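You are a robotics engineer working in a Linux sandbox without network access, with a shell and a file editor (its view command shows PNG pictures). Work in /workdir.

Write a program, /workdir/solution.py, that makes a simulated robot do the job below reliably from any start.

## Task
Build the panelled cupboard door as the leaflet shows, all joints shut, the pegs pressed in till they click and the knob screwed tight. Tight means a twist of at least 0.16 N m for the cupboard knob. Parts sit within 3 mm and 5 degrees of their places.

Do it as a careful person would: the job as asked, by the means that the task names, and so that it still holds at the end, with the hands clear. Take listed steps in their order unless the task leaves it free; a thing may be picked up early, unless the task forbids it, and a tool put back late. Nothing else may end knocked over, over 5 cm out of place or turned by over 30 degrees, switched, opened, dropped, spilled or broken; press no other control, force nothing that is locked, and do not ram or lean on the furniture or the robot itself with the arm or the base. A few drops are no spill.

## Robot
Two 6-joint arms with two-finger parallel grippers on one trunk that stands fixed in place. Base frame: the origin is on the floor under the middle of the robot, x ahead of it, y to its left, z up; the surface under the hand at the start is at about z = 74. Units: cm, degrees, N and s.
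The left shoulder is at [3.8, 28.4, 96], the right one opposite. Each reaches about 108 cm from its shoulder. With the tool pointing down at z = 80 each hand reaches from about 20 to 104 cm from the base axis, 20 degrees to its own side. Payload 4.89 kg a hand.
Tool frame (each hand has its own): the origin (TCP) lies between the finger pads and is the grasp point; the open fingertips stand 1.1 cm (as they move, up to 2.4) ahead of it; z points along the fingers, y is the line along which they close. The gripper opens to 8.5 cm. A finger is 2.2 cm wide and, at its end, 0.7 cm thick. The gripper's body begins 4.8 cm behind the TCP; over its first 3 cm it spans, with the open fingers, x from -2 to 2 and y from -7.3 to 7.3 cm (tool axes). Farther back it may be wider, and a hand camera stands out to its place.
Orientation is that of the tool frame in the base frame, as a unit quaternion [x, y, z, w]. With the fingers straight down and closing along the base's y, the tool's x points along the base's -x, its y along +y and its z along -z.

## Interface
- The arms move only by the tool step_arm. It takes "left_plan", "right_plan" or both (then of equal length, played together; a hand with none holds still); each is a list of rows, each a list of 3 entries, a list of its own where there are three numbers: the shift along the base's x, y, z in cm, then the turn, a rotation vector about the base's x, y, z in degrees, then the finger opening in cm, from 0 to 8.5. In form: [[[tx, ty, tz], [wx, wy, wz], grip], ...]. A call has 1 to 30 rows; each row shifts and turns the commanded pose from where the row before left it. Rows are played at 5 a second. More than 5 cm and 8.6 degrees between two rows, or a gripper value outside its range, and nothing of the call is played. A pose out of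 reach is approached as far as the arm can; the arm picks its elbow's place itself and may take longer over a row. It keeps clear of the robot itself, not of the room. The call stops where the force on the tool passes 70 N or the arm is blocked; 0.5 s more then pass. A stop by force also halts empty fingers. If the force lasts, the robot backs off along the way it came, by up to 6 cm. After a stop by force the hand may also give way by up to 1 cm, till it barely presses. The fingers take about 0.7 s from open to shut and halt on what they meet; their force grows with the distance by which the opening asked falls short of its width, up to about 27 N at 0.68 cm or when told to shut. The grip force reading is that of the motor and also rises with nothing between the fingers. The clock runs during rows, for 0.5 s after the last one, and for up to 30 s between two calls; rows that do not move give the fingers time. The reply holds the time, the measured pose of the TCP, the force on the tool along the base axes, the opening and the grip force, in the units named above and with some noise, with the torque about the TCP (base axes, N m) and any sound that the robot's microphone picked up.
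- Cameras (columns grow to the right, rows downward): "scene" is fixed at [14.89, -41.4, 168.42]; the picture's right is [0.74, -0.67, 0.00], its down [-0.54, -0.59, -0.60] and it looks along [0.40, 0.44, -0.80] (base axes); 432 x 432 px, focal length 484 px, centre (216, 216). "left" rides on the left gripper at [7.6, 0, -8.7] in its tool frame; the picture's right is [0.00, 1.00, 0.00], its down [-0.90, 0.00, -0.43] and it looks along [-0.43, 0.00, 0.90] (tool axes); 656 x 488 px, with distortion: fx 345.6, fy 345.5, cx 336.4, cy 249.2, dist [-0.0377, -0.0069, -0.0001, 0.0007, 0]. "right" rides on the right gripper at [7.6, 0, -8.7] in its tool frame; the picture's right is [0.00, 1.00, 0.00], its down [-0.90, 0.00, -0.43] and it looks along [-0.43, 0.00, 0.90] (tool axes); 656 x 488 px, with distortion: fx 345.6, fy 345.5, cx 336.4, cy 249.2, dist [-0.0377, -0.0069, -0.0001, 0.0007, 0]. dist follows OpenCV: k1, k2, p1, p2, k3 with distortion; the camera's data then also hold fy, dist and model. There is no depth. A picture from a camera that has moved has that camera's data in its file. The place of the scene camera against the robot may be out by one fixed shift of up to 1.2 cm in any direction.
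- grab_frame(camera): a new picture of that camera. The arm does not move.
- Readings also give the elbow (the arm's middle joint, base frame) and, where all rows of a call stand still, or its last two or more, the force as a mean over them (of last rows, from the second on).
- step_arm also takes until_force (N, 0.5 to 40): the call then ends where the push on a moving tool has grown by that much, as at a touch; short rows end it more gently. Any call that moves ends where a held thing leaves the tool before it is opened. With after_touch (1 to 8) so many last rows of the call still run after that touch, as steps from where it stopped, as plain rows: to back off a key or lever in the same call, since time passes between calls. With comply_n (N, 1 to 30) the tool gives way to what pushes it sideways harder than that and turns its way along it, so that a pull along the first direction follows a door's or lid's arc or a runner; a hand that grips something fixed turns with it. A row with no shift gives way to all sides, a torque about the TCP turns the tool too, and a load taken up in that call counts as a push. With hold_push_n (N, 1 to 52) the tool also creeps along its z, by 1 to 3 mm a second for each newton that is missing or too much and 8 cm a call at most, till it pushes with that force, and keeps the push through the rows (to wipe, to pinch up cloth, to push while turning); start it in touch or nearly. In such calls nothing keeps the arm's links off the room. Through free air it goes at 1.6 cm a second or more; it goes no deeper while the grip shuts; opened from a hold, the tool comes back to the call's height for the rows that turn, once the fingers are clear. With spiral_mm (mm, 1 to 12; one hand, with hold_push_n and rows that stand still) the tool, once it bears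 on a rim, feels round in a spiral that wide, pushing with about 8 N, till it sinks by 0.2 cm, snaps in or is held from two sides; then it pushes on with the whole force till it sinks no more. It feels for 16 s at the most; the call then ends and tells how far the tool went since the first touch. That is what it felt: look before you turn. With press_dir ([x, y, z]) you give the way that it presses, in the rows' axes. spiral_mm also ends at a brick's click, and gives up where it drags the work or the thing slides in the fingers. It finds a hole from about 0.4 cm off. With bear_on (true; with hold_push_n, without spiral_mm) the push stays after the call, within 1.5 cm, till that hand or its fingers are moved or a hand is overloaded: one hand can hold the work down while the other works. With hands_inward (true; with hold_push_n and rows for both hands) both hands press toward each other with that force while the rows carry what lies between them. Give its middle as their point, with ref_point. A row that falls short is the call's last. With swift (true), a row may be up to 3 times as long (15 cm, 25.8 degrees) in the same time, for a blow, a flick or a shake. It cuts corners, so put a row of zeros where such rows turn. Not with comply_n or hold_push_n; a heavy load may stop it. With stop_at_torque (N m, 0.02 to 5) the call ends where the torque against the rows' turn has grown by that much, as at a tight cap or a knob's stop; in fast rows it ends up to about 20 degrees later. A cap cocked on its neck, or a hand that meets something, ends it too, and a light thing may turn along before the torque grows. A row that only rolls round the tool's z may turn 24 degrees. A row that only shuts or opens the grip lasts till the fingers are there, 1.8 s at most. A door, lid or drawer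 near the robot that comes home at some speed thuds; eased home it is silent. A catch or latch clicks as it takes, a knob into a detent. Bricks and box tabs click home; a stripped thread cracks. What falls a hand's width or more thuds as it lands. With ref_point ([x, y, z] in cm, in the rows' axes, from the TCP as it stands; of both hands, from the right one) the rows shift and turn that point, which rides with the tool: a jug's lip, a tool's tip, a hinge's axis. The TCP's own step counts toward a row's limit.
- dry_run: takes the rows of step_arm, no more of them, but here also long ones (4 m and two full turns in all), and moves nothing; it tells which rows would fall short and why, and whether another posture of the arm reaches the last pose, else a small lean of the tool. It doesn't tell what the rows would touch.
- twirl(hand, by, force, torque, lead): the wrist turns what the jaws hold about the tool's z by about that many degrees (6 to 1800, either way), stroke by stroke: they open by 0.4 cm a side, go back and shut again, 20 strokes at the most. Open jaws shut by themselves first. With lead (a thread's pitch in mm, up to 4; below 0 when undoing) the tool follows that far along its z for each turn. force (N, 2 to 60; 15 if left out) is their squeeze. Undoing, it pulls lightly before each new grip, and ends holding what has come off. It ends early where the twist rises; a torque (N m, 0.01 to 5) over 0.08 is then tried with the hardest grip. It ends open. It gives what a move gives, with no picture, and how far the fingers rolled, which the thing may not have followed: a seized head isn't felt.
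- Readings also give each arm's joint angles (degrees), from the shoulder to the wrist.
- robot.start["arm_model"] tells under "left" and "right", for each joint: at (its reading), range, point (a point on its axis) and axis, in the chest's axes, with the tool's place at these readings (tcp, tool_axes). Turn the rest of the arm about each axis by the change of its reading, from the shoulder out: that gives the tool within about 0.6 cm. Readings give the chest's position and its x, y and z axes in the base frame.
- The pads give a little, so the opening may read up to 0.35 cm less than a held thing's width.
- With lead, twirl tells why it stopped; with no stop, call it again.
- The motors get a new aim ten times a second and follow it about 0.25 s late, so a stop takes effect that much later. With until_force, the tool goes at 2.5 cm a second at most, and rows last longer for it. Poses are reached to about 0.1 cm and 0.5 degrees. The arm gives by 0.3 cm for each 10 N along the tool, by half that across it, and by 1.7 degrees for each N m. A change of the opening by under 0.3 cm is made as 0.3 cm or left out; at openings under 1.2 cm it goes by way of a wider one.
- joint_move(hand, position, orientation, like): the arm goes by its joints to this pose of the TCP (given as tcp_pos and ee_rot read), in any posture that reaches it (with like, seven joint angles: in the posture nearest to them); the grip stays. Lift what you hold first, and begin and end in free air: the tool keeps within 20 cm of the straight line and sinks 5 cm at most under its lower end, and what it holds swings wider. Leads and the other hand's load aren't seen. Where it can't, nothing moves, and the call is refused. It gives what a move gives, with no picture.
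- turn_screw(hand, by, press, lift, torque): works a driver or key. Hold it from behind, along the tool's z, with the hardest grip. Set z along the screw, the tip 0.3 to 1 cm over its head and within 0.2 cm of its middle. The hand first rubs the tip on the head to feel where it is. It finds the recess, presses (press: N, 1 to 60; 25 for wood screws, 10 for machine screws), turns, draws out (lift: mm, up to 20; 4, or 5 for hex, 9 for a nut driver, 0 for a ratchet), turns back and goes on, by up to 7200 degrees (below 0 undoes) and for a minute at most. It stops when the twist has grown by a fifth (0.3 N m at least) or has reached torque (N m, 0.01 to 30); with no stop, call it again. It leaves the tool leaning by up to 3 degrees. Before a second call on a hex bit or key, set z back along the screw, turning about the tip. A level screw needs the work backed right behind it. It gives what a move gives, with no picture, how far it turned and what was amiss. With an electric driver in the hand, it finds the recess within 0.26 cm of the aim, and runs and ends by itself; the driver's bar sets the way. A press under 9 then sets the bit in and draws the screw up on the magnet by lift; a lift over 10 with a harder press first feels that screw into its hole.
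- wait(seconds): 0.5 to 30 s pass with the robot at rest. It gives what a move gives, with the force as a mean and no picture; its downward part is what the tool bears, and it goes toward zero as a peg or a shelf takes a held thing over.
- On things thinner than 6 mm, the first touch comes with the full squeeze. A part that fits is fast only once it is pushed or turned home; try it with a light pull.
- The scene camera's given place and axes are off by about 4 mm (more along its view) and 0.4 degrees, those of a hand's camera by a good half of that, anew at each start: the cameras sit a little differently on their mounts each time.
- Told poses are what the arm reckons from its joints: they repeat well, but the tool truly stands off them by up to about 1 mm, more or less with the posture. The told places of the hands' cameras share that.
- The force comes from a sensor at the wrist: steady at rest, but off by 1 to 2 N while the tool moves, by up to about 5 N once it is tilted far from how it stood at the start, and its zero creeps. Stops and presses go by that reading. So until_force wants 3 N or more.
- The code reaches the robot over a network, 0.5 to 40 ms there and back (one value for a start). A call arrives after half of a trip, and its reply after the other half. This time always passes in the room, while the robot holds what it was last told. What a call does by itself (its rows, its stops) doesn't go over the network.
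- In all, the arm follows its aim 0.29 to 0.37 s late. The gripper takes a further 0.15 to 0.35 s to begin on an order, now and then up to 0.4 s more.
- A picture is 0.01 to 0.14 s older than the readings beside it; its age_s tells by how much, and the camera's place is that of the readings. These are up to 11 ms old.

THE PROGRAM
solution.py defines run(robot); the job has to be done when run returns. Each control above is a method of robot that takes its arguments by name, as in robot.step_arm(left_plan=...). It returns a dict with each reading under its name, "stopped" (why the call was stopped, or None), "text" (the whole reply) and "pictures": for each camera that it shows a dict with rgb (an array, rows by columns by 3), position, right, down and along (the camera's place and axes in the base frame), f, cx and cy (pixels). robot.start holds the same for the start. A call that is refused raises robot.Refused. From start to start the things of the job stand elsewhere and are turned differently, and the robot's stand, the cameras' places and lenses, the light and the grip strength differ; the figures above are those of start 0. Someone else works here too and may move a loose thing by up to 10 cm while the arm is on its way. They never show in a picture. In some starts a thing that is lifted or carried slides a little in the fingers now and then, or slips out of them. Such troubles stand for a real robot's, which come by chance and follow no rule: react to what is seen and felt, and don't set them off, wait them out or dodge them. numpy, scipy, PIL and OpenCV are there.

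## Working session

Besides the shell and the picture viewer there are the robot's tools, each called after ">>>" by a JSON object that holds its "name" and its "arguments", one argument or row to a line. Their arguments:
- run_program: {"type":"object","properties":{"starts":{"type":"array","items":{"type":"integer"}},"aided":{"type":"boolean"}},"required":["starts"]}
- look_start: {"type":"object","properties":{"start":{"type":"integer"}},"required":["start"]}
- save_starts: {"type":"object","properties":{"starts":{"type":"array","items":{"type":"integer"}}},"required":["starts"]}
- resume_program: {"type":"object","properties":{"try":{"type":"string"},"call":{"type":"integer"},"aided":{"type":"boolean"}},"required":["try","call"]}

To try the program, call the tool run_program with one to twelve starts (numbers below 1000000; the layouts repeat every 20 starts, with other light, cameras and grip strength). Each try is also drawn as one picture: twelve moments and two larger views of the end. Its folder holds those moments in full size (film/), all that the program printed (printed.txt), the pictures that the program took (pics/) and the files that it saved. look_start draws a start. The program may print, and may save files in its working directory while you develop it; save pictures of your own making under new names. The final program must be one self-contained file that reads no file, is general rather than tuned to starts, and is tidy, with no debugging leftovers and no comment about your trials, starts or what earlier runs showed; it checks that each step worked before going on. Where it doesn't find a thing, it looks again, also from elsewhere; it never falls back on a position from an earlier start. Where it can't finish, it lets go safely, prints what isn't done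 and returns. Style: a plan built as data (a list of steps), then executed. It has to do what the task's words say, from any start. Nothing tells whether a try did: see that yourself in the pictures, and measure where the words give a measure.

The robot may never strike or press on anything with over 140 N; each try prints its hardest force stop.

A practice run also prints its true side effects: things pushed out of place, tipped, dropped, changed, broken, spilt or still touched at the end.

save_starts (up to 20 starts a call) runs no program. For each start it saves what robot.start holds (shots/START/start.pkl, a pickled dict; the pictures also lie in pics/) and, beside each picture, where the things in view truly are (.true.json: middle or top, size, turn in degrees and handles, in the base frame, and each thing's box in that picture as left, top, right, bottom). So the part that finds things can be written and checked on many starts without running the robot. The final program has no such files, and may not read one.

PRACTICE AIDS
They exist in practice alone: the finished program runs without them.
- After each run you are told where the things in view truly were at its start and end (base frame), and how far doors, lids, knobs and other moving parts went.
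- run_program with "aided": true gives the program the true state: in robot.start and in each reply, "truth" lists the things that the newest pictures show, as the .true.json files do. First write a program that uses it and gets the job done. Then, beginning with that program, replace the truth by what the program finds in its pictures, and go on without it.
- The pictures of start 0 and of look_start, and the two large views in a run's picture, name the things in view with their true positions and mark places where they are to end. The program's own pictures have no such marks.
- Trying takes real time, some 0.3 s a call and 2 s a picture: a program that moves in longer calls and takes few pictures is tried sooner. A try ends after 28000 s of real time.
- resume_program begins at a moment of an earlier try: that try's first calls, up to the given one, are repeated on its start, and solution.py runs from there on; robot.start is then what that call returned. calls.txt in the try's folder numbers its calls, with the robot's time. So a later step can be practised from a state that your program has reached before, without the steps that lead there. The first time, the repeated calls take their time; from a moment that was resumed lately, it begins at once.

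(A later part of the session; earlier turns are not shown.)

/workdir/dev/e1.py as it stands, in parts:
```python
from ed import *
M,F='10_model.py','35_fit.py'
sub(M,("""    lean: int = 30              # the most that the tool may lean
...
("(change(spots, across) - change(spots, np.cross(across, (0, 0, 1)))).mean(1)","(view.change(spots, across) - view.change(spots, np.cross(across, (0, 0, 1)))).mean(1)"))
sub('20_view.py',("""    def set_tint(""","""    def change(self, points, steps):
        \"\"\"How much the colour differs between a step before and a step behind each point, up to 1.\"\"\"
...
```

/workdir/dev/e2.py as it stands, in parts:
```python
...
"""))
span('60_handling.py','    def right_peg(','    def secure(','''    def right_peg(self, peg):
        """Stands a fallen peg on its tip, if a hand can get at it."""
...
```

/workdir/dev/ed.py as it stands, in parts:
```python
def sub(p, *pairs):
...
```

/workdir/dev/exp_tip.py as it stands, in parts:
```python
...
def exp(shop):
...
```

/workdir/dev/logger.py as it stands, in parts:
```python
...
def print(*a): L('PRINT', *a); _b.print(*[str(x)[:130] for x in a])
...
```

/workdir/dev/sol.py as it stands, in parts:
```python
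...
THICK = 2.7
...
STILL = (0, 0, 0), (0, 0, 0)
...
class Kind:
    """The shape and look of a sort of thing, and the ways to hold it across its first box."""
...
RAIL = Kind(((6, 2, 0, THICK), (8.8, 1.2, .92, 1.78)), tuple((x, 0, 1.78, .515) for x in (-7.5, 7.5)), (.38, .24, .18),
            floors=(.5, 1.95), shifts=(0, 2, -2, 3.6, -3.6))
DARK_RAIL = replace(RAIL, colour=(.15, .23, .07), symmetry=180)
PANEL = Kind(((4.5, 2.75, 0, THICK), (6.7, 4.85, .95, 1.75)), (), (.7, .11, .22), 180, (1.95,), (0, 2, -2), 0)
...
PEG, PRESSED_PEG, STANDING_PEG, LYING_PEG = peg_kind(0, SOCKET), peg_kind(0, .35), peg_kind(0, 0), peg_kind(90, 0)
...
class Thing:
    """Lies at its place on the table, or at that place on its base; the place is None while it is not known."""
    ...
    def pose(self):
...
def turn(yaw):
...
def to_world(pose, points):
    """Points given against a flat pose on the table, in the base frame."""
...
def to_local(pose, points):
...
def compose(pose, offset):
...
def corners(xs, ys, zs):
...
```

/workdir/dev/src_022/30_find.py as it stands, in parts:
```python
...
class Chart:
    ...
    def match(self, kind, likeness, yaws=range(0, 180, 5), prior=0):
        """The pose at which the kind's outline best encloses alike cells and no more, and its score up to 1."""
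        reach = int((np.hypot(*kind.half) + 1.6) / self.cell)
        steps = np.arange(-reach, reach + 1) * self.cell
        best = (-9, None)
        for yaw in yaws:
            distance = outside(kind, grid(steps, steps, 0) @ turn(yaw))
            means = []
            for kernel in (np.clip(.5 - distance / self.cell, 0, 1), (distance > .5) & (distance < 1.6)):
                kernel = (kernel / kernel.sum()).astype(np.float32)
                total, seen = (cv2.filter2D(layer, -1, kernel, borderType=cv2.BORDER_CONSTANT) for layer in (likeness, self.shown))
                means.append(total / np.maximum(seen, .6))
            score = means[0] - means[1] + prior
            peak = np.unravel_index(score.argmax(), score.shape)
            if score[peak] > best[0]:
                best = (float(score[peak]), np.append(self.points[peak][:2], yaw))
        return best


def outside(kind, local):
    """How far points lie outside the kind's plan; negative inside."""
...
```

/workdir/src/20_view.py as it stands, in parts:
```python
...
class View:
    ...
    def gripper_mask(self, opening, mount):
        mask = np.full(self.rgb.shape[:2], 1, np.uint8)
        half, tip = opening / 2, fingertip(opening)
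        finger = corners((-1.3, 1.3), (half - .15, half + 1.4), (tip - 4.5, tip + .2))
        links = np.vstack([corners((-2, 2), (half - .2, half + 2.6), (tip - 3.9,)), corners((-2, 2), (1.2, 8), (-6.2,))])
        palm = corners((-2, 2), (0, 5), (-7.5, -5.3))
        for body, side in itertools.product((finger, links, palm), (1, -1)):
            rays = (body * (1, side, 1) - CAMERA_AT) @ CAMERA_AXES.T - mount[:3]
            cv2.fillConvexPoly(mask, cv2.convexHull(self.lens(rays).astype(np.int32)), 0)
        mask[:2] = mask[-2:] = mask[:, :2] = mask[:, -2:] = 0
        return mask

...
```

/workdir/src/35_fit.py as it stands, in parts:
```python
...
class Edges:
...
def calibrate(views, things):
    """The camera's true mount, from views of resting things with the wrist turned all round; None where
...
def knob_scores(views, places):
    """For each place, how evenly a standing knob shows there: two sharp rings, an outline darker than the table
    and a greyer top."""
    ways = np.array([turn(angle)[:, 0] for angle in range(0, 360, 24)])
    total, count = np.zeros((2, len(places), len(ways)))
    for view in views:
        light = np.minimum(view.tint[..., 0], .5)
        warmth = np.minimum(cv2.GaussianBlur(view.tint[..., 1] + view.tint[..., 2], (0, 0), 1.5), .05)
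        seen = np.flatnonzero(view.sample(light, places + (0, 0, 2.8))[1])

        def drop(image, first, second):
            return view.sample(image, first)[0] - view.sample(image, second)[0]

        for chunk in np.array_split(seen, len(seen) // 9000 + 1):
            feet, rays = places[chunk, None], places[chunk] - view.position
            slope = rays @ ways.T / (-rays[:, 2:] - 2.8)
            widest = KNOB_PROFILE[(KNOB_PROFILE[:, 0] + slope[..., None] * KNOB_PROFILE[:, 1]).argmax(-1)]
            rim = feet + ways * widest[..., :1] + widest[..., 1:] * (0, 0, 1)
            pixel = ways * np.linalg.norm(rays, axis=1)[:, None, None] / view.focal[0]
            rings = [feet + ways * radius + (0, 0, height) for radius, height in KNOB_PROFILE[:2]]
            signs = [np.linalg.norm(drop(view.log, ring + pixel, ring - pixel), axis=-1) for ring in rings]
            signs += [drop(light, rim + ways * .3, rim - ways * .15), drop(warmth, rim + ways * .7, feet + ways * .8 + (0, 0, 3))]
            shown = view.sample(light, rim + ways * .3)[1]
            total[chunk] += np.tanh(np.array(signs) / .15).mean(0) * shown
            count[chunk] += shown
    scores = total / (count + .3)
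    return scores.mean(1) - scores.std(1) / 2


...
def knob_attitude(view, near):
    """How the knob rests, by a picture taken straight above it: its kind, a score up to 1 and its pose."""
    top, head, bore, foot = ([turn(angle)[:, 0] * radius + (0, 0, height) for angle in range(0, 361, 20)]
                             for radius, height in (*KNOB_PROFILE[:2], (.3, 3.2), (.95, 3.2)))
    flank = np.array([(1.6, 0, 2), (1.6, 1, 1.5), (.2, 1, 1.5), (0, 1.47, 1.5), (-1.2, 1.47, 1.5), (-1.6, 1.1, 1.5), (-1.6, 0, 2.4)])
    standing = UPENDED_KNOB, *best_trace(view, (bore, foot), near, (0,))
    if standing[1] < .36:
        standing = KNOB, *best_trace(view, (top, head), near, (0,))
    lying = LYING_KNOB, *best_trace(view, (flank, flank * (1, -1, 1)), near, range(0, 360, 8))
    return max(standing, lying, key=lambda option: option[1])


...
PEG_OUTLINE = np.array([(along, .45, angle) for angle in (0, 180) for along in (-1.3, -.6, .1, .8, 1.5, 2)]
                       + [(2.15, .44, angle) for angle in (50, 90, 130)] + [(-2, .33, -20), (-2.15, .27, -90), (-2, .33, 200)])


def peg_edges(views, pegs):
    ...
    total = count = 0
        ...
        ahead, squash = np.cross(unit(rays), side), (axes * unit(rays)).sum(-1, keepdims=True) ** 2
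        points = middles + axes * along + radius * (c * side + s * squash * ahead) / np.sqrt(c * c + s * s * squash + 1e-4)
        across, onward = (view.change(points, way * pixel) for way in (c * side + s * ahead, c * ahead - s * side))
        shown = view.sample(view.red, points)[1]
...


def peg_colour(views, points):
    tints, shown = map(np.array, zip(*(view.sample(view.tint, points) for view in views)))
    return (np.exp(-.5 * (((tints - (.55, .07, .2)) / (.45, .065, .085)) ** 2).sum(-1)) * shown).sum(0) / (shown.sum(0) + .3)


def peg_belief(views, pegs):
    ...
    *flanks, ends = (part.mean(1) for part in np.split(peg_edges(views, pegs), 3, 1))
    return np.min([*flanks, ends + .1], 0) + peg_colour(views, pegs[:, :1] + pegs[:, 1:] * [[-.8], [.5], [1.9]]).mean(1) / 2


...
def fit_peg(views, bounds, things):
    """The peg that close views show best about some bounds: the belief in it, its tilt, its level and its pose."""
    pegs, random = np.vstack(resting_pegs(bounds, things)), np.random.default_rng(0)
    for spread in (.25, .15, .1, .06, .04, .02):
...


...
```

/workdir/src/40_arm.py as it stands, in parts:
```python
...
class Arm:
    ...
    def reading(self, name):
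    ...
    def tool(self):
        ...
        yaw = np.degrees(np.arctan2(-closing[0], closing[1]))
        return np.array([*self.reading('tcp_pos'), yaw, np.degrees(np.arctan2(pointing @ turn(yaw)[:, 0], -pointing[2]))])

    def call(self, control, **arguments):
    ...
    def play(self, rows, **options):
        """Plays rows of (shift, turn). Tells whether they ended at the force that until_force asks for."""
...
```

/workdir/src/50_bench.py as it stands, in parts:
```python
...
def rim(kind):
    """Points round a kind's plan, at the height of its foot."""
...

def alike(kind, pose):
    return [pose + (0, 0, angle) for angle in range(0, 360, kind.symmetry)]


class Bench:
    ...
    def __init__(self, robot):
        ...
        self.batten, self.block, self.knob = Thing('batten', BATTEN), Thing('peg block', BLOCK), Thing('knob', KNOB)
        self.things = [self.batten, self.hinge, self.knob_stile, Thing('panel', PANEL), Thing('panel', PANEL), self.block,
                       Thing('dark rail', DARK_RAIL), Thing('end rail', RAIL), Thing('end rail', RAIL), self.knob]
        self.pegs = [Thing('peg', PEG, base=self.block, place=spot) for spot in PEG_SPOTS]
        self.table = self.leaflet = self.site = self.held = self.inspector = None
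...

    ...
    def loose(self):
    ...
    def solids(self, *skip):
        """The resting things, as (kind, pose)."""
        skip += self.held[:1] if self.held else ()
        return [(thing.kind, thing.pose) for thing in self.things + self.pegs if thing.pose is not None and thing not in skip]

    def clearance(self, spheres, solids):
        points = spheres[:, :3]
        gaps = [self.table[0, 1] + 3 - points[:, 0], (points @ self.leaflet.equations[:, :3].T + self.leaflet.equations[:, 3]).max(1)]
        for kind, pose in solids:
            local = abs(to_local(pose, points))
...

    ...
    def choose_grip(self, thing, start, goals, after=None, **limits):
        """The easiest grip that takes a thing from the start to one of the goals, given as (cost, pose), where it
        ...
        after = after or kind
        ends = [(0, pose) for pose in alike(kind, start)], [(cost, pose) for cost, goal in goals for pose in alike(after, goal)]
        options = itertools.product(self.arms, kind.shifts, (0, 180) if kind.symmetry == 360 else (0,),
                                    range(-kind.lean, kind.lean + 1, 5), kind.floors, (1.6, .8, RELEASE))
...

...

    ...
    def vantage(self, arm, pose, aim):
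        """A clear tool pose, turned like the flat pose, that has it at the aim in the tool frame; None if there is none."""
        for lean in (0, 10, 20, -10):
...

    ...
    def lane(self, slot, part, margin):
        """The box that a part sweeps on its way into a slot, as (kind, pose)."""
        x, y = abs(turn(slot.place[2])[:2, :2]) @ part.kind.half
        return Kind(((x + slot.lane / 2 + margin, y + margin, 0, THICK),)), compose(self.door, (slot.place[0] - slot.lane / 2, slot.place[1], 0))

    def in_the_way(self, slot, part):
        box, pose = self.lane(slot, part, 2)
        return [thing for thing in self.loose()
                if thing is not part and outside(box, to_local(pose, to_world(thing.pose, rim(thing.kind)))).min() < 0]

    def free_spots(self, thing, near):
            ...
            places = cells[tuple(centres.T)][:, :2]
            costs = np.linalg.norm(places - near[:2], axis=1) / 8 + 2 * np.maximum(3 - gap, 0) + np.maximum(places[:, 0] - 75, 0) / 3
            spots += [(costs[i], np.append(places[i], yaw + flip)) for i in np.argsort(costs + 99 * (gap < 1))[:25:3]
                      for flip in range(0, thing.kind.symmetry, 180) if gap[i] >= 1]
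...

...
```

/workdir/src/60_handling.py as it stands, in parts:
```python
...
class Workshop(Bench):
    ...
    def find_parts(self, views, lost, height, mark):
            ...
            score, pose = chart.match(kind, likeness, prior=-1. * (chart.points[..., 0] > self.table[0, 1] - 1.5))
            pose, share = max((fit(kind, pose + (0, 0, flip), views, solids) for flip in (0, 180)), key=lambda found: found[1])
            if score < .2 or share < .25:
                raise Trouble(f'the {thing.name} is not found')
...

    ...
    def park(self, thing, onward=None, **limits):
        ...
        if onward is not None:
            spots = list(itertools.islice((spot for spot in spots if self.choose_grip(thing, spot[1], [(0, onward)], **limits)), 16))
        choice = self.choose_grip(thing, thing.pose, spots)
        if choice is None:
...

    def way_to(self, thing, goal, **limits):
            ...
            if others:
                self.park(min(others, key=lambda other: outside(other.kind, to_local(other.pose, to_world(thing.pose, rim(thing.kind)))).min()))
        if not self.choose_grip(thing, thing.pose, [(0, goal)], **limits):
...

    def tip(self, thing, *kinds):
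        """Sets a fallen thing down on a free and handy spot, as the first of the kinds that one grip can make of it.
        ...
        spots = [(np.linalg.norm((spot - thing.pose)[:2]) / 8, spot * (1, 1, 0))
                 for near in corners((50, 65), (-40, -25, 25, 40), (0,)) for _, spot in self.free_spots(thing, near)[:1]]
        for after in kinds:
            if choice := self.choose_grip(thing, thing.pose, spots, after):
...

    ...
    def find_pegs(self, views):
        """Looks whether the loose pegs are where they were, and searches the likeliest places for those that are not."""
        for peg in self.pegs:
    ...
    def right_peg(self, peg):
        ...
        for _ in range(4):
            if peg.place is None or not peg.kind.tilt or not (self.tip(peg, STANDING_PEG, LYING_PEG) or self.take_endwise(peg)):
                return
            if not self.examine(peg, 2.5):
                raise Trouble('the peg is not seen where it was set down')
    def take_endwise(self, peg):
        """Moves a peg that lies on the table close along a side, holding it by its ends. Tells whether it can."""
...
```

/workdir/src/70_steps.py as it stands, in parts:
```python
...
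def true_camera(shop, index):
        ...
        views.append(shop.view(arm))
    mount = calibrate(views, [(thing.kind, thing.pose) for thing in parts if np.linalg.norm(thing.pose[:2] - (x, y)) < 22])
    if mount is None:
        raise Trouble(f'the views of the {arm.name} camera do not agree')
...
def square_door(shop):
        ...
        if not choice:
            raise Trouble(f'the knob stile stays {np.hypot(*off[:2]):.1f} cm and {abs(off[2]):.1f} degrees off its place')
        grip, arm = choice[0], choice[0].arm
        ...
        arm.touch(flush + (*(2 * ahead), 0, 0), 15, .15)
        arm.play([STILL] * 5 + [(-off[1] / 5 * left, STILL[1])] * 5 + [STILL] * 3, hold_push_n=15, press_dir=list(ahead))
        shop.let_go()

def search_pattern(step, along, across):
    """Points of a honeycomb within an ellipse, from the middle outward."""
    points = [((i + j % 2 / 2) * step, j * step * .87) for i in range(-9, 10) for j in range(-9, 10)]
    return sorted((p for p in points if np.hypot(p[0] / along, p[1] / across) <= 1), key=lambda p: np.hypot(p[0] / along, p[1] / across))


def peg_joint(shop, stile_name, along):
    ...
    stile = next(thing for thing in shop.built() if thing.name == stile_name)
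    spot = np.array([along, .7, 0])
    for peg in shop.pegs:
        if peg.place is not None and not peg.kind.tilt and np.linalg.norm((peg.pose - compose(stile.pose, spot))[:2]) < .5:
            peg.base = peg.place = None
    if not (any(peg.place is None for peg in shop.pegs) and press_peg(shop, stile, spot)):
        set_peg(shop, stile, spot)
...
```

```bash
cd /workdir/dev && python3 - <<'E'
from ed import *
sub('20_view.py',("""(tip - 3.9,)), corners((-2, 2), (1.2, 8), (-6.2,))])""","""(tip - 3.9,)),
                           corners((-2, 2), (1.2, 8), (-6.2,))])"""))
sub('30_find.py',("""borderType=cv2.BORDER_CONSTANT) for layer in""","""borderType=cv2.BORDER_CONSTANT)
                               for layer in"""))
sub('35_fit.py',("""rim - ways * .15), drop(warmth,""","""rim - ways * .15),
                      drop(warmth,"""),
("""(0, 1.47, 1.5), (-1.2, 1.47, 1.5),""","""(0, 1.47, 1.5),
                      (-1.2, 1.47, 1.5),"""),
("""for angle in (50, 90, 130)] + [(-2, .33, -20),""","""for angle in (50, 90, 130)]
                       + [(-2, .33, -20),"""),
("""        points = middles + axes * along + radius * (c * side + s * squash * ahead) / np.sqrt(c * c + s * s * squash + 1e-4)
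""","""        outward = (c * side + s * squash * ahead) / np.sqrt(c * c + s * s * squash + 1e-4)
        points = middles + axes * along + radius * outward
"""),
("""    return (np.exp(-.5 * (((tints - (.55, .07, .2)) / (.45, .065, .085)) ** 2).sum(-1)) * shown).sum(0) / (shown.sum(0) + .3)
""","""    likeness = np.exp(-.5 * (((tints - (.55, .07, .2)) / (.45, .065, .085)) ** 2).sum(-1))
    return (likeness * shown).sum(0) / (shown.sum(0) + .3)
"""),
("""    return np.min([*flanks, ends + .1], 0) + peg_colour(views, pegs[:, :1] + pegs[:, 1:] * [[-.8], [.5], [1.9]]).mean(1) / 2
""","""    colour = peg_colour(views, pegs[:, :1] + pegs[:, 1:] * [[-.8], [.5], [1.9]]).mean(1)
    return np.min([*flanks, ends + .1], 0) + colour / 2
"""),
('''its tilt, its level and its pose."""''','''its tilt, its level and its pose.
    A panel's recess looks much like a peg that lies in it, so such a peg is believed less."""'''))
sub('40_arm.py',("""        return np.array([*self.reading('tcp_pos'), yaw, np.degrees(np.arctan2(pointing @ turn(yaw)[:, 0], -pointing[2]))])
""","""        lean = np.degrees(np.arctan2(pointing @ turn(yaw)[:, 0], -pointing[2]))
        return np.array([*self.reading('tcp_pos'), yaw, lean])
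"""))
sub('50_bench.py',("""Thing('panel', PANEL), self.block,
                       Thing('dark rail', DARK_RAIL), Thing('end rail', RAIL), Thing('end rail', RAIL), self.knob]""",
"""Thing('panel', PANEL),
                       self.block, Thing('dark rail', DARK_RAIL), Thing('end rail', RAIL), Thing('end rail', RAIL),
                       self.knob]"""),
("""for thing in self.things + self.pegs if thing.pose is not None""","""for thing in self.things + self.pegs
                if thing.pose is not None"""),
("""        points = spheres[:, :3]
        gaps = [self.table[0, 1] + 3 - points[:, 0], (points @ self.leaflet.equations[:, :3].T + self.leaflet.equations[:, 3]).max(1)]
""","""        \"\"\"The least gap between some spheres and the wall behind the table, the leaflet or the solids.\"\"\"
        points, faces = spheres[:, :3], self.leaflet.equations
        gaps = [self.table[0, 1] + 3 - points[:, 0], (points @ faces[:, :3].T + faces[:, 3]).max(1)]
"""),
("""        ends = [(0, pose) for pose in alike(kind, start)], [(cost, pose) for cost, goal in goals for pose in alike(after, goal)]
""","""        ends = ([(0, pose) for pose in alike(kind, start)],
                [(cost, pose) for cost, goal in goals for pose in alike(after, goal)])
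"""),
("that has it at the aim in the tool frame; None if there is none.","that has it at the aim in the tool frame, or None."),
("""        return Kind(((x + slot.lane / 2 + margin, y + margin, 0, THICK),)), compose(self.door, (slot.place[0] - slot.lane / 2, slot.place[1], 0))
""","""        box = Kind(((x + slot.lane / 2 + margin, y + margin, 0, THICK),))
        return box, compose(self.door, (slot.place[0] - slot.lane / 2, slot.place[1], 0))
"""),
("""        box, pose = self.lane(slot, part, 2)
        return [thing for thing in self.loose()
                if thing is not part and outside(box, to_local(pose, to_world(thing.pose, rim(thing.kind)))).min() < 0]
""","""        lane = self.lane(slot, part, 2)
        return [thing for thing in self.loose() if thing is not part and spacing(thing, *lane) < 0]
"""),
("""def alike(kind, pose):""",'''def spacing(thing, kind, pose):
    """How far a thing lies from the plan of a kind at a pose; negative where they overlap."""
    return outside(kind, to_local(pose, to_world(thing.pose, rim(thing.kind)))).min()


def alike(kind, pose):'''),
("""            costs = np.linalg.norm(places - near[:2], axis=1) / 8 + 2 * np.maximum(3 - gap, 0) + np.maximum(places[:, 0] - 75, 0) / 3
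""","""            costs = (np.linalg.norm(places - near[:2], axis=1) / 8 + 2 * np.maximum(3 - gap, 0)
                     + np.maximum(places[:, 0] - 75, 0) / 3)
"""))
sub('60_handling.py',("""for flip in (0, 180)), key=lambda found: found[1])""","""for flip in (0, 180)),
                              key=lambda found: found[1])"""),
("""            spots = list(itertools.islice((spot for spot in spots if self.choose_grip(thing, spot[1], [(0, onward)], **limits)), 16))
""","""            handy = (spot for spot in spots if self.choose_grip(thing, spot[1], [(0, onward)], **limits))
            spots = list(itertools.islice(handy, 16))
"""),
("""outside(other.kind, to_local(other.pose, to_world(thing.pose, rim(thing.kind)))).min()))""","""spacing(thing, other.kind, other.pose)))"""),
("""for near in corners((50, 65), (-40, -25, 25, 40), (0,)) for _, spot in""","""for near in corners((50, 65), (-40, -25, 25, 40), (0,))
                 for _, spot in"""),
("Looks whether the loose pegs are where they were, and searches the likeliest places for those that are not.","Looks whether the loose pegs are where they were, and searches the likeliest places for the others."),
("""            if peg.place is None or not peg.kind.tilt or not (self.tip(peg, STANDING_PEG, LYING_PEG) or self.take_endwise(peg)):
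                return
""","""            fallen = peg.place is not None and peg.kind.tilt
            if not (fallen and (self.tip(peg, STANDING_PEG, LYING_PEG) or self.take_endwise(peg))):
                return
"""))
sub('70_steps.py',("""    mount = calibrate(views, [(thing.kind, thing.pose) for thing in parts if np.linalg.norm(thing.pose[:2] - (x, y)) < 22])
""","""    near = [(thing.kind, thing.pose) for thing in parts if np.linalg.norm(thing.pose[:2] - (x, y)) < 22]
    mount = calibrate(views, near)
"""),
("""f'the knob stile stays {np.hypot(*off[:2]):.1f} cm and {abs(off[2]):.1f} degrees off its place'""","""f'the knob stile stays {np.hypot(*off[:2]):.1f} cm and {abs(off[2]):.1f} degrees off'"""),
("""        arm.play([STILL] * 5 + [(-off[1] / 5 * left, STILL[1])] * 5 + [STILL] * 3, hold_push_n=15, press_dir=list(ahead))
""","""        sideways = [(-off[1] / 5 * left, (0, 0, 0))] * 5
        arm.play([STILL] * 5 + sideways + [STILL] * 3, hold_push_n=15, press_dir=list(ahead))
"""),
("""    points = [((i + j % 2 / 2) * step, j * step * .87) for i in range(-9, 10) for j in range(-9, 10)]
    return sorted((p for p in points if np.hypot(p[0] / along, p[1] / across) <= 1), key=lambda p: np.hypot(p[0] / along, p[1] / across))
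""","""    points = [((i + j % 2 / 2) * step, j * step * .87) for i in range(-9, 10) for j in range(-9, 10)]
    reach = {(x, y): np.hypot(x / along, y / across) for x, y in points}
    return [point for point in sorted(points, key=reach.get) if reach[point] <= 1]
"""),
("""    spot = np.array([along, .7, 0])
    for peg in shop.pegs:
        if peg.place is not None and not peg.kind.tilt and np.linalg.norm((peg.pose - compose(stile.pose, spot))[:2]) < .5:
""","""    spot = np.array([along, .7, 0])
    hole = compose(stile.pose, spot)
    for peg in shop.pegs:
        if peg.place is not None and not peg.kind.tilt and np.linalg.norm((peg.pose - hole)[:2]) < .5:
"""))
E
cd ..; ./build.sh; awk 'length>120 {print FILENAME":"FNR": "$0}' src/*.py; python3 -c "import sys; sys.path.insert(0,'dev'); import sol; print(len(sol.PLAN), sol.search_pattern(.3,.95,.55)[:4])"; rm -rf dev/src_038; cp -r src dev/src_038; ./devbuild.sh; cp start0/pics/000_scene.png view/a.png
```

```text
21 [(0.0, 0.0), (-0.3, 0.0), (0.3, 0.0), (-0.15, -0.261)]
```

>>> {"name": "run_program", "arguments": {
  "starts": [100,101,102,103,104,105,106,107,108,109,110,111],
  "aided": false
}}

```text
start 100: the program ran to its end; ended at 1001 s after 470 calls; force stops 0; side effects: none; picture: runs/039_start100/film.png
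truly, at the start (base frame, cm): hinge stile middle [66.2, 3.6, 75.3], turned -44.0 degrees; knob stile middle [77.8, -35.7, 75.9], turned 172.0 degrees; end rail middle [53.2, 44.4, 75.3], turned -160.0 degrees; dark middle rail middle [68.7, 46.4, 75.3], turned 14.0 degrees; end rail middle [60.1, 26.5, 75.3], turned 104.0 degrees; raised panel middle [82.0, 42.6, 75.3], turned -178.0 degrees; raised panel middle [57.3, -20.9, 75.3], turned -111.0 degrees; joint peg middle [71.5, -14.1, 76.9], turned -99.0 degrees; joint peg middle [70.9, -17.6, 76.9], turned -99.0 degrees; joint peg middle [70.3, -21.2, 76.9], turned -99.0 degrees; joint peg middle [75.1, -14.7, 76.9], turned -99.0 degrees; joint peg middle [74.5, -18.2, 76.9], turned -99.0 degrees; joint peg middle [73.9, -21.8, 76.9], turned -99.0 degrees; cupboard knob middle [91.9, -24.3, 75.6], turned -133.0 degrees; joint peg block middle [72.7, -17.9, 75.0], turned -99.0 degrees
truly, at the end (base frame, cm): hinge stile middle [79.5, 6.9, 75.3], turned -90.0 degrees; knob stile middle [63.1, 6.8, 75.9], turned 90.0 degrees; end rail middle [71.3, -5.6, 75.3], turned -90.0 degrees; dark middle rail middle [71.3, 6.9, 75.3], turned -90.0 degrees; end rail middle [71.3, 19.3, 75.3], turned 90.0 degrees; raised panel middle [71.4, 0.7, 75.3], turned 90.0 degrees; raised panel middle [71.3, 13.3, 75.3], turned -90.0 degrees; joint peg middle [78.8, 6.9, 76.5], turned -45.0 degrees; joint peg middle [78.8, 19.4, 76.5], turned -89.0 degrees; joint peg middle [78.8, -5.6, 76.5], turned -75.0 degrees; cupboard knob middle [62.9, 0.6, 78.3], turned -162.0 degrees
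right rail: the end rail is not seen where it lay
The door is built.

start 101: the program ran to its end; ended at 954 s after 441 calls; force stops 0; side effects: none; picture: runs/039_start101/film.png
truly, at the start (base frame, cm): hinge stile middle [82.0, 13.3, 75.3], turned -97.0 degrees; knob stile middle [84.2, -28.6, 75.9], turned 9.0 degrees; end rail middle [63.7, 32.1, 75.3], turned -135.0 degrees; dark middle rail middle [60.4, 52.5, 75.3], turned 171.0 degrees; end rail middle [77.8, 56.7, 75.3], turned -128.0 degrees; raised panel middle [80.8, 40.8, 75.3], turned 175.0 degrees; raised panel middle [66.5, 13.9, 75.3], turned 52.0 degrees; joint peg middle [64.3, -3.8, 76.9], turned -68.0 degrees; joint peg middle [65.7, -7.1, 76.9], turned -68.0 degrees; joint peg middle [67.1, -10.4, 76.9], turned -68.0 degrees; joint peg middle [67.7, -2.4, 76.9], turned -68.0 degrees; joint peg middle [69.0, -5.7, 76.9], turned -68.0 degrees; joint peg middle [70.4, -9.1, 76.9], turned -68.0 degrees; cupboard knob middle [62.1, -22.6, 75.6], turned 146.0 degrees; joint peg block middle [67.4, -6.4, 75.0], turned -68.0 degrees
truly, at the end (base frame, cm): hinge stile middle [84.5, 17.0, 75.3], turned -90.0 degrees; knob stile middle [68.1, 17.0, 75.9], turned 90.0 degrees; end rail middle [76.3, 29.5, 75.3], turned 90.0 degrees; dark middle rail middle [76.3, 17.0, 75.3], turned 90.0 degrees; end rail middle [76.3, 4.5, 75.3], turned -90.0 degrees; raised panel middle [76.4, 23.2, 75.3], turned 90.0 degrees; raised panel middle [76.4, 10.7, 75.3], turned 90.0 degrees; joint peg middle [68.8, 29.5, 76.5], turned -30.0 degrees; joint peg middle [68.8, 17.0, 76.5], turned -44.0 degrees; joint peg middle [68.8, 4.5, 76.5], turned -60.0 degrees; joint peg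 middle [83.8, 29.5, 76.5], turned -45.0 degrees; joint peg middle [83.8, 17.0, 76.5], turned -59.0 degrees; joint peg middle [83.8, 4.5, 76.5], turned -75.0 degrees; cupboard knob middle [67.9, 10.7, 78.3], turned 180.0 degrees
The door is built.

start 102: the program ran to its end; ended at 1233 s after 653 calls; force stops 0; side effects: none; picture: runs/039_start102/film.png
truly, at the start (base frame, cm): hinge stile middle [68.0, -0.1, 75.3], turned -91.0 degrees; knob stile middle [57.0, -43.2, 75.9], turned -178.0 degrees; end rail middle [53.5, 2.8, 75.3], turned 144.0 degrees; dark middle rail middle [46.0, 22.5, 75.3], turned 33.0 degrees; end rail middle [48.7, 43.5, 75.3], turned -104.0 degrees; raised panel middle [80.0, 38.8, 75.3], turned -68.0 degrees; raised panel middle [49.2, -24.0, 75.3], turned -81.0 degrees; joint peg middle [69.0, -22.3, 76.9], turned -113.0 degrees; joint peg middle [67.5, -25.6, 76.9], turned -113.0 degrees; joint peg middle [66.1, -28.9, 76.9], turned -113.0 degrees; joint peg middle [72.3, -23.7, 76.9], turned -113.0 degrees; joint peg middle [70.8, -27.1, 76.9], turned -113.0 degrees; joint peg middle [69.4, -30.4, 76.9], turned -113.0 degrees; cupboard knob middle [46.2, -9.6, 75.6], turned 9.0 degrees; joint peg block middle [69.2, -26.3, 75.0], turned -113.0 degrees; door leaflet middle [84.6, 3.1, 87.3], turned -90.0 degrees
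truly, at the end (base frame, cm): hinge stile middle [69.5, -0.5, 75.3], turned -90.0 degrees; knob stile middle [53.1, -0.5, 75.9], turned 90.0 degrees; end rail middle [61.3, 12.0, 75.3], turned 90.0 degrees; dark middle rail middle [61.3, -0.5, 75.3], turned 90.0 degrees; end rail middle [61.3, -13.0, 75.3], turned -90.0 degrees; raised panel middle [61.4, -6.8, 75.3], turned -90.0 degrees; raised panel middle [61.2, 5.8, 75.3], turned -90.0 degrees; joint peg middle [68.8, 12.0, 76.5], turned -59.0 degrees; joint peg middle [68.8, -13.0, 76.5], turned -75.0 degrees; joint peg middle [53.8, -13.0, 76.5], turned -90.0 degrees; joint peg block middle [69.2, -26.3, 75.0], turned -113.0 degrees
The door is built.

start 103: the program ran to its end; ended at 1102 s after 540 calls; force stops 0; side effects: none; picture: runs/039_start103/film.png
truly, at the start (base frame, cm): hinge stile middle [77.5, 1.4, 75.3], turned -91.0 degrees; knob stile middle [72.1, -40.8, 75.9], turned 178.0 degrees; end rail middle [57.6, 21.6, 75.3], turned -116.0 degrees; dark middle rail middle [64.7, 36.9, 75.3], turned -100.0 degrees; end rail middle [63.5, 3.8, 75.3], turned 139.0 degrees; raised panel middle [74.4, 23.8, 75.3], turned 90.0 degrees; raised panel middle [64.3, -16.3, 75.3], turned -175.0 degrees; joint peg middle [76.2, -25.1, 76.9], turned -88.0 degrees; joint peg middle [76.3, -28.7, 76.9], turned -88.0 degrees; joint peg middle [76.5, -32.3, 76.9], turned -88.0 degrees; joint peg middle [79.8, -25.0, 76.9], turned -88.0 degrees; joint peg middle [79.9, -28.6, 76.9], turned -88.0 degrees; joint peg middle [80.1, -32.2, 76.9], turned -88.0 degrees; cupboard knob middle [50.8, -26.6, 75.6], turned -130.0 degrees; joint peg block middle [78.1, -28.7, 75.0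], turned -88.0 degrees
truly, at the end (base frame, cm): hinge stile middle [79.5, 1.2, 75.3], turned -90.0 degrees; knob stile middle [63.1, 1.2, 75.9], turned 90.0 degrees; end rail middle [71.3, -11.3, 75.3], turned -90.0 degrees; dark middle rail middle [71.3, 1.2, 75.3], turned -90.0 degrees; end rail middle [71.3, 13.7, 75.3], turned 90.0 degrees; raised panel middle [71.4, 7.6, 75.3], turned 91.0 degrees; raised panel middle [71.4, -4.9, 75.3], turned 90.0 degrees; joint peg middle [78.8, 1.1, 76.5], turned -134.0 degrees; joint peg middle [63.8, 13.7, 76.5], turned 1.0 degrees; joint peg middle [78.8, 13.6, 76.5], turned -60.0 degrees; joint peg middle [78.8, -11.4, 76.5], turned -80.0 degrees; joint peg middle [63.8, -11.3, 76.5], turned -74.0 degrees; cupboard knob middle [62.9, -5.0, 78.3], turned -104.0 degrees
right rail: stopped in row 10 (right hand): the held thing left the tool; the commanded pose is now the measured one
right peg of the hinge stile: stopped in row 4 (right hand): the held thing left the tool; the commanded pose is now the measured 
The door is built.

start 104: the program ran to its end; ended at 963 s after 457 calls; force stops 0; side effects: none; picture: runs/039_start104/film.png
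truly, at the start (base frame, cm): hinge stile middle [77.8, 9.7, 75.3], turned -91.0 degrees; knob stile middle [71.5, -27.9, 75.9], turned 10.0 degrees; end rail middle [62.5, 15.1, 75.3], turned 71.0 degrees; dark middle rail middle [70.4, 30.6, 75.3], turned 4.0 degrees; end rail middle [59.8, 53.5, 75.3], turned -122.0 degrees; raised panel middle [82.0, 47.5, 75.3], turned -97.0 degrees; raised panel middle [64.4, -1.9, 75.3], turned 78.0 degrees; joint peg middle [68.6, -12.4, 76.9], turned -86.0 degrees; joint peg middle [68.9, -16.0, 76.9], turned -86.0 degrees; joint peg middle [69.2, -19.5, 76.9], turned -86.0 degrees; joint peg middle [72.2, -12.1, 76.9], turned -86.0 degrees; joint peg middle [72.5, -15.7, 76.9], turned -86.0 degrees; joint peg middle [72.7, -19.3, 76.9], turned -86.0 degrees; cupboard knob middle [53.6, -17.3, 75.6], turned 33.0 degrees; joint peg block middle [70.7, -15.8, 75.0], turned -86.0 degrees; door leaflet middle [94.5, 12.3, 87.3], turned -89.0 degrees
truly, at the end (base frame, cm): hinge stile middle [79.4, 9.3, 75.3], turned -90.0 degrees; knob stile middle [63.0, 9.2, 75.9], turned 91.0 degrees; end rail middle [71.1, 21.8, 75.3], turned 90.0 degrees; dark middle rail middle [71.2, 9.3, 75.3], turned 90.0 degrees; end rail middle [71.3, -3.2, 75.3], turned -90.0 degrees; raised panel middle [71.3, 3.1, 75.3], turned -90.0 degrees; raised panel middle [71.3, 15.5, 75.3], turned 90.0 degrees; joint peg middle [78.7, 9.3, 76.5], turned -45.0 degrees; joint peg middle [78.7, 21.8, 76.5], turned -45.0 degrees; joint peg middle [78.8, -3.2, 76.5], turned -74.0 degrees; cupboard knob middle [62.8, 3.0, 78.3], turned 50.0 degrees
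hinge stile: the fingers met something on their way down to the hinge stile
The door is built.

start 105: the program ran to its end; ended at 1069 s after 535 calls; force stops 0; side effects: none; picture: runs/039_start105/film.png
truly, at the start (base frame, cm): hinge stile middle [69.4, -3.0, 75.3], turned -90.0 degrees; knob stile middle [62.4, -44.6, 75.9], turned -174.0 degrees; end rail middle [50.8, 10.2, 75.3], turned 52.0 degrees; dark middle rail middle [55.9, 30.1, 75.3], turned -89.0 degrees; end rail middle [49.7, 38.8, 75.3], turned 74.0 degrees; raised panel middle [55.0, -8.6, 75.3], turned 57.0 degrees; raised panel middle [47.0, -27.6, 75.3], turned 166.0 degrees; joint peg middle [57.4, -29.4, 76.9], turned -55.0 degrees; joint peg middle [59.4, -32.3, 76.9], turned -55.0 degrees; joint peg middle [61.5, -35.3, 76.9], turned -55.0 degrees; joint peg middle [60.3, -27.3, 76.9], turned -55.0 degrees; joint peg middle [62.4, -30.3, 76.9], turned -55.0 degrees; joint peg middle [64.4, -33.2, 76.9], turned -55.0 degrees; cupboard knob middle [75.6, -28.5, 75.6], turned -130.0 degrees; joint peg block middle [60.9, -31.3, 75.0], turned -55.0 degrees; door leaflet middle [83.9, -3.0, 87.3], turned -90.0 degrees
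truly, at the end (base frame, cm): hinge stile middle [69.5, -3.0, 75.3], turned -90.0 degrees; knob stile middle [53.1, -3.0, 75.9], turned 90.0 degrees; end rail middle [61.3, 9.5, 75.3], turned 90.0 degrees; dark middle rail middle [61.3, -3.0, 75.3], turned -90.0 degrees; end rail middle [61.3, -15.5, 75.3], turned -90.0 degrees; raised panel middle [61.3, -9.1, 75.3], turned 90.0 degrees; raised panel middle [61.4, 3.5, 75.3], turned 90.0 degrees; joint peg middle [68.8, -15.5, 76.5], turned -15.0 degrees; joint peg middle [53.8, -15.5, 76.5], turned -30.0 degrees; joint peg middle [68.8, 9.5, 76.5], turned -14.0 degrees; joint peg middle [68.8, -3.0, 76.5], turned -31.0 degrees; joint peg middle [53.8, -3.0, 76.5], turned -31.0 degrees; cupboard knob middle [52.9, -9.3, 78.3], turned -168.0 degrees; joint peg block middle [60.9, -31.1, 75.0], turned -55.0 degrees
right camera: the views of the right camera do not agree
The door is built.

start 106: the program ran to its end; ended at 660 s after 396 calls; force stops 0; side effects: none; picture: runs/039_start106/film.png
truly, at the start (base frame, cm): hinge stile middle [78.4, 8.8, 75.3], turned -92.0 degrees; knob stile middle [70.0, -26.1, 75.9], turned -176.0 degrees; end rail middle [63.0, 24.7, 75.3], turned 172.0 degrees; dark middle rail middle [54.0, 28.9, 75.3], turned -176.0 degrees; end rail middle [58.5, 53.5, 75.3], turned -62.0 degrees; raised panel middle [83.8, 45.9, 75.3], turned 49.0 degrees; raised panel middle [56.7, -1.1, 75.3], turned 149.0 degrees; joint peg middle [73.4, -11.2, 76.9], turned -92.0 degrees; joint peg middle [73.3, -14.8, 76.9], turned -92.0 degrees; joint peg middle [73.2, -18.4, 76.9], turned -92.0 degrees; joint peg middle [77.0, -11.3, 76.9], turned -92.0 degrees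; joint peg middle [76.9, -14.9, 76.9], turned -92.0 degrees; joint peg middle [76.8, -18.5, 76.9], turned -92.0 degrees; cupboard knob middle [64.5, 12.5, 75.6], turned -179.0 degrees; joint peg block middle [75.1, -14.8, 75.0], turned -92.0 degrees
truly, at the end (base frame, cm): hinge stile middle [79.5, 9.3, 75.3], turned -90.0 degrees; knob stile middle [70.0, -26.1, 75.9], turned -176.0 degrees; end rail middle [71.3, 21.9, 75.3], turned 90.0 degrees; dark middle rail middle [71.3, 9.2, 75.3], turned -90.0 degrees; end rail middle [71.3, -3.2, 75.3], turned -90.0 degrees; raised panel middle [73.1, 30.3, 76.1], turned 69.0 degrees; raised panel middle [71.4, 15.6, 75.3], turned 90.0 degrees; joint peg middle [73.4, -11.2, 76.9], turned -92.0 degrees; joint peg middle [73.3, -14.8, 76.9], turned -92.0 degrees; joint peg middle [73.2, -18.4, 76.9], turned -92.0 degrees; joint peg middle [77.0, -11.3, 76.9], turned -92.0 degrees; joint peg middle [76.9, -14.9, 76.9], turned -92.0 degrees; joint peg middle [76.8, -18.5, 76.9], turned -92.0 degrees; cupboard knob middle [64.6, 32.9, 75.6], turned -165.0 degrees
left rail: stopped in row 12 (left hand): the held thing left the tool; the commanded pose is now the measured one
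right panel: stopped in row 8 (left hand): the held thing left the tool; the commanded pose is now the measured one
right panel: the fingers met something on their way down to the panel
right panel: the fingers met something on their way down to the panel
right panel: the fingers met something on their way down to the panel
right panel: the fingers met something on their way down to the panel
right panel: the fingers met something on their way down to the panel
Not done: right panel, knob stile, joints shut, left peg of the hinge stile, middle peg of the hinge stile, right peg of the hinge

start 107: the program ran to its end; ended at 969 s after 450 calls; force stops 0; side effects: none; picture: runs/039_start107/film.png
truly, at the start (base frame, cm): hinge stile middle [82.1, 4.8, 75.3], turned -92.0 degrees; knob stile middle [71.3, -42.8, 75.9], turned -176.0 degrees; end rail middle [73.9, 36.5, 75.3], turned -83.0 degrees; dark middle rail middle [65.9, 26.6, 75.3], turned 68.0 degrees; end rail middle [67.3, 9.1, 75.3], turned 51.0 degrees; raised panel middle [93.9, 40.4, 75.3], turned 175.0 degrees; raised panel middle [66.0, -27.9, 75.3], turned -15.0 degrees; joint peg middle [79.3, -16.3, 76.9], turned -84.0 degrees; joint peg middle [79.7, -19.9, 76.9], turned -84.0 degrees; joint peg middle [80.1, -23.5, 76.9], turned -84.0 degrees; joint peg middle [82.9, -16.0, 76.9], turned -84.0 degrees; joint peg middle [83.3, -19.5, 76.9], turned -84.0 degrees; joint peg middle [83.6, -23.1, 76.9], turned -84.0 degrees; cupboard knob middle [71.2, -2.4, 75.6], turned 166.0 degrees; joint peg block middle [81.5, -19.7, 75.0], turned -84.0 degrees
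truly, at the end (base frame, cm): hinge stile middle [84.5, 4.5, 75.3], turned -90.0 degrees; knob stile middle [68.1, 4.5, 75.9], turned 90.0 degrees; end rail middle [76.3, -8.0, 75.3], turned -90.0 degrees; dark middle rail middle [76.3, 4.5, 75.3], turned 90.0 degrees; end rail middle [76.3, 17.0, 75.3], turned 90.0 degrees; raised panel middle [76.4, -1.6, 75.3], turned 90.0 degrees; raised panel middle [76.3, 10.9, 75.3], turned -90.0 degrees; joint peg middle [83.8, 17.0, 76.5], turned -74.0 degrees; joint peg middle [83.8, -8.0, 76.5], turned -76.0 degrees; joint peg middle [68.8, -8.0, 76.5], turned -74.0 degrees
The door is built.

start 108: the program ran to its end; ended at 1097 s after 511 calls; force stops 0; side effects: none; picture: runs/039_start108/film.png
truly, at the start (base frame, cm): hinge stile middle [58.6, 3.3, 75.3], turned -178.0 degrees; knob stile middle [59.6, -42.1, 75.9], turned 175.0 degrees; end rail middle [55.0, 17.5, 75.3], turned -143.0 degrees; dark middle rail middle [55.1, 30.6, 75.3], turned 85.0 degrees; end rail middle [58.9, 45.9, 75.3], turned 116.0 degrees; raised panel middle [82.2, 35.0, 75.3], turned -45.0 degrees; raised panel middle [54.0, -28.7, 75.3], turned 88.0 degrees; joint peg middle [71.9, -22.4, 76.9], turned -115.0 degrees; joint peg middle [70.4, -25.7, 76.9], turned -115.0 degrees; joint peg middle [68.9, -29.0, 76.9], turned -115.0 degrees; joint peg middle [75.1, -23.9, 76.9], turned -115.0 degrees; joint peg middle [73.6, -27.2, 76.9], turned -115.0 degrees; joint peg middle [72.2, -30.5, 76.9], turned -115.0 degrees; cupboard knob middle [49.8, -11.0, 75.6], turned -148.0 degrees; joint peg block middle [72.0, -26.5, 75.0], turned -115.0 degrees
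truly, at the end (base frame, cm): hinge stile middle [74.5, 2.0, 75.3], turned -90.0 degrees; knob stile middle [58.1, 2.1, 75.9], turned 90.0 degrees; end rail middle [66.3, 14.6, 75.3], turned 90.0 degrees; dark middle rail middle [66.3, 2.1, 75.3], turned 90.0 degrees; end rail middle [66.3, -10.4, 75.3], turned -90.0 degrees; raised panel middle [66.4, -4.2, 75.3], turned -90.0 degrees; raised panel middle [66.2, 8.2, 75.3], turned 90.0 degrees; joint peg middle [73.8, 14.5, 76.5], turned -34.0 degrees; joint peg middle [73.8, -10.5, 76.5], turned -103.0 degrees; joint peg middle [58.8, 2.1, 76.5], turned -90.0 degrees; joint peg middle [73.8, 2.0, 76.5], turned -121.0 degrees; joint peg middle [58.8, 14.6, 76.5], turned -118.0 degrees; joint peg middle [58.8, -10.4, 76.5], turned -105.0 degrees; cupboard knob middle [57.9, -4.1, 78.3], turned -133.0 degrees; joint peg block middle [72.0, -26.5, 75.0], turned -115.0 degrees
left panel: stopped in row 4 (right hand): the held thing left the tool; the commanded pose is now the measured one
right panel: stopped in row 4 (left hand): the held thing left the tool; the commanded pose is now the measured one
The door is built.

start 109: the program ran to its end; ended at 938 s after 433 calls; force stops 0; side effects: none; picture: runs/039_start109/film.png
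truly, at the start (base frame, cm): hinge stile middle [83.9, 6.4, 75.3], turned -90.0 degrees; knob stile middle [82.5, -35.0, 75.9], turned -166.0 degrees; end rail middle [64.8, 16.0, 75.3], turned 95.0 degrees; dark middle rail middle [67.4, 26.9, 75.3], turned 101.0 degrees; end rail middle [64.1, 36.5, 75.3], turned -92.0 degrees; raised panel middle [83.2, 40.5, 75.3], turned -56.0 degrees; raised panel middle [63.0, -7.1, 75.3], turned 74.0 degrees; joint peg middle [75.3, -13.3, 76.9], turned -91.0 degrees; joint peg middle [75.2, -16.9, 76.9], turned -91.0 degrees; joint peg middle [75.2, -20.5, 76.9], turned -91.0 degrees; joint peg middle [78.9, -13.4, 76.9], turned -91.0 degrees; joint peg middle [78.8, -17.0, 76.9], turned -91.0 degrees; joint peg middle [78.8, -20.6, 76.9], turned -91.0 degrees; cupboard knob middle [74.4, -4.3, 75.6], turned 1.0 degrees; joint peg block middle [77.0, -17.0, 75.0], turned -91.0 degrees
truly, at the end (base frame, cm): hinge stile middle [84.4, 7.5, 75.3], turned -90.0 degrees; knob stile middle [67.9, 7.4, 75.9], turned 90.0 degrees; end rail middle [76.1, 19.9, 75.3], turned 90.0 degrees; dark middle rail middle [76.2, 7.4, 75.3], turned 90.0 degrees; end rail middle [76.2, -5.0, 75.3], turned -90.0 degrees; raised panel middle [76.4, 1.1, 75.3], turned -90.0 degrees; raised panel middle [76.3, 13.6, 75.3], turned 90.0 degrees; joint peg middle [83.7, 7.5, 76.5], turned -45.0 degrees; joint peg middle [83.7, 20.0, 76.5], turned -59.0 degrees; joint peg middle [83.8, -5.0, 76.5], turned -74.0 degrees; cupboard knob middle [67.8, 1.2, 78.3], turned 19.0 degrees
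The door is built.

start 110: the program ran to its end; ended at 1061 s after 497 calls; force stops 0; side effects: none; picture: runs/039_start110/film.png
truly, at the start (base frame, cm): hinge stile middle [61.1, 10.3, 75.3], turned 176.0 degrees; knob stile middle [67.1, -36.4, 75.9], turned -176.0 degrees; end rail middle [55.9, 20.5, 75.3], turned 89.0 degrees; dark middle rail middle [59.4, 47.2, 75.3], turned 92.0 degrees; end rail middle [62.2, 35.6, 75.3], turned -126.0 degrees; raised panel middle [84.8, 32.6, 75.3], turned 43.0 degrees; raised panel middle [67.1, -3.8, 75.3], turned -17.0 degrees; joint peg middle [64.3, -21.7, 76.9], turned -100.0 degrees; joint peg middle [63.7, -25.2, 76.9], turned -100.0 degrees; joint peg middle [63.1, -28.8, 76.9], turned -100.0 degrees; joint peg middle [67.9, -22.3, 76.9], turned -100.0 degrees; joint peg middle [67.2, -25.9, 76.9], turned -100.0 degrees; joint peg middle [66.6, -29.4, 76.9], turned -100.0 degrees; cupboard knob middle [53.2, -22.9, 75.6], turned -11.0 degrees; joint peg block middle [65.5, -25.6, 75.0], turned -100.0 degrees; door leaflet middle [89.0, 0.6, 87.3], turned -93.0 degrees
truly, at the end (base frame, cm): hinge stile middle [74.5, 2.1, 75.3], turned -90.0 degrees; knob stile middle [58.1, 2.2, 75.9], turned 90.0 degrees; end rail middle [66.3, 14.6, 75.3], turned 90.0 degrees; dark middle rail middle [66.3, 2.1, 75.3], turned 90.0 degrees; end rail middle [66.3, -10.3, 75.3], turned -90.0 degrees; raised panel middle [66.3, -4.1, 75.3], turned 90.0 degrees; raised panel middle [66.4, 8.3, 75.3], turned 90.0 degrees; joint peg middle [73.8, 2.1, 76.5], turned -120.0 degrees; joint peg middle [58.8, 14.7, 76.5], turned -120.0 degrees; joint peg middle [73.8, 14.6, 76.5], turned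 -59.0 degrees; joint peg middle [73.8, -10.4, 76.5], turned -76.0 degrees; joint peg middle [58.8, -10.3, 76.5], turned -90.0 degrees; cupboard knob middle [57.9, -4.1, 78.3], turned 14.0 degrees; joint peg block middle [65.5, -25.6, 75.0], turned -100.0 degrees
right panel: stopped in row 4 (left hand): the held thing left the tool; the commanded pose is now the measured one
The door is built.

start 111: the program ran to its end; ended at 1008 s after 491 calls; force stops 0; side effects: none; picture: runs/039_start111/film.png
truly, at the start (base frame, cm): hinge stile middle [73.3, -8.2, 75.3], turned -94.0 degrees; knob stile middle [61.1, -47.3, 75.9], turned 176.0 degrees; end rail middle [52.6, 18.0, 75.3], turned 101.0 degrees; dark middle rail middle [51.9, 31.2, 75.3], turned -70.0 degrees; end rail middle [51.9, 4.4, 75.3], turned 56.0 degrees; raised panel middle [74.0, 24.6, 75.3], turned 49.0 degrees; raised panel middle [53.2, -36.2, 75.3], turned -86.0 degrees; joint peg middle [66.1, -32.5, 76.9], turned -84.0 degrees; joint peg middle [66.5, -36.1, 76.9], turned -84.0 degrees; joint peg middle [66.8, -39.7, 76.9], turned -84.0 degrees; joint peg middle [69.7, -32.1, 76.9], turned -84.0 degrees; joint peg middle [70.0, -35.7, 76.9], turned -84.0 degrees; joint peg middle [70.4, -39.3, 76.9], turned -84.0 degrees; cupboard knob middle [65.5, -10.3, 75.6], turned 18.0 degrees; joint peg block middle [68.3, -35.9, 75.0], turned -84.0 degrees; door leaflet middle [88.9, -8.0, 87.3], turned -90.0 degrees
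truly, at the end (base frame, cm): hinge stile middle [74.5, -8.1, 75.3], turned -90.0 degrees; knob stile middle [58.1, -8.1, 75.9], turned 90.0 degrees; end rail middle [66.3, -20.6, 75.3], turned -90.0 degrees; dark middle rail middle [66.3, -8.1, 75.3], turned -90.0 degrees; end rail middle [66.3, 4.4, 75.3], turned 90.0 degrees; raised panel middle [66.2, -14.4, 75.3], turned 90.0 degrees; raised panel middle [66.4, -1.9, 75.3], turned -89.0 degrees; joint peg middle [73.8, -8.1, 76.5], turned -16.0 degrees; joint peg middle [58.8, 4.4, 76.5], turned 0.0 degrees; joint peg middle [58.8, -8.1, 76.5], turned -60.0 degrees; joint peg middle [73.8, 4.4, 76.5], turned -60.0 degrees; joint peg middle [73.8, -20.6, 76.5], turned -92.0 degrees; joint peg middle [58.8, -20.6, 76.5], turned -60.0 degrees; cupboard knob middle [57.9, -14.3, 78.3], turned 19.0 degrees; joint peg block middle [68.3, -35.9, 75.0], turned -84.0 degrees
left panel: the fingers shut to 0.0 cm, which is not the panel
left panel: stopped in row 10 (right hand): the held thing left the tool; the commanded pose is now the measured one
The door is built.
```

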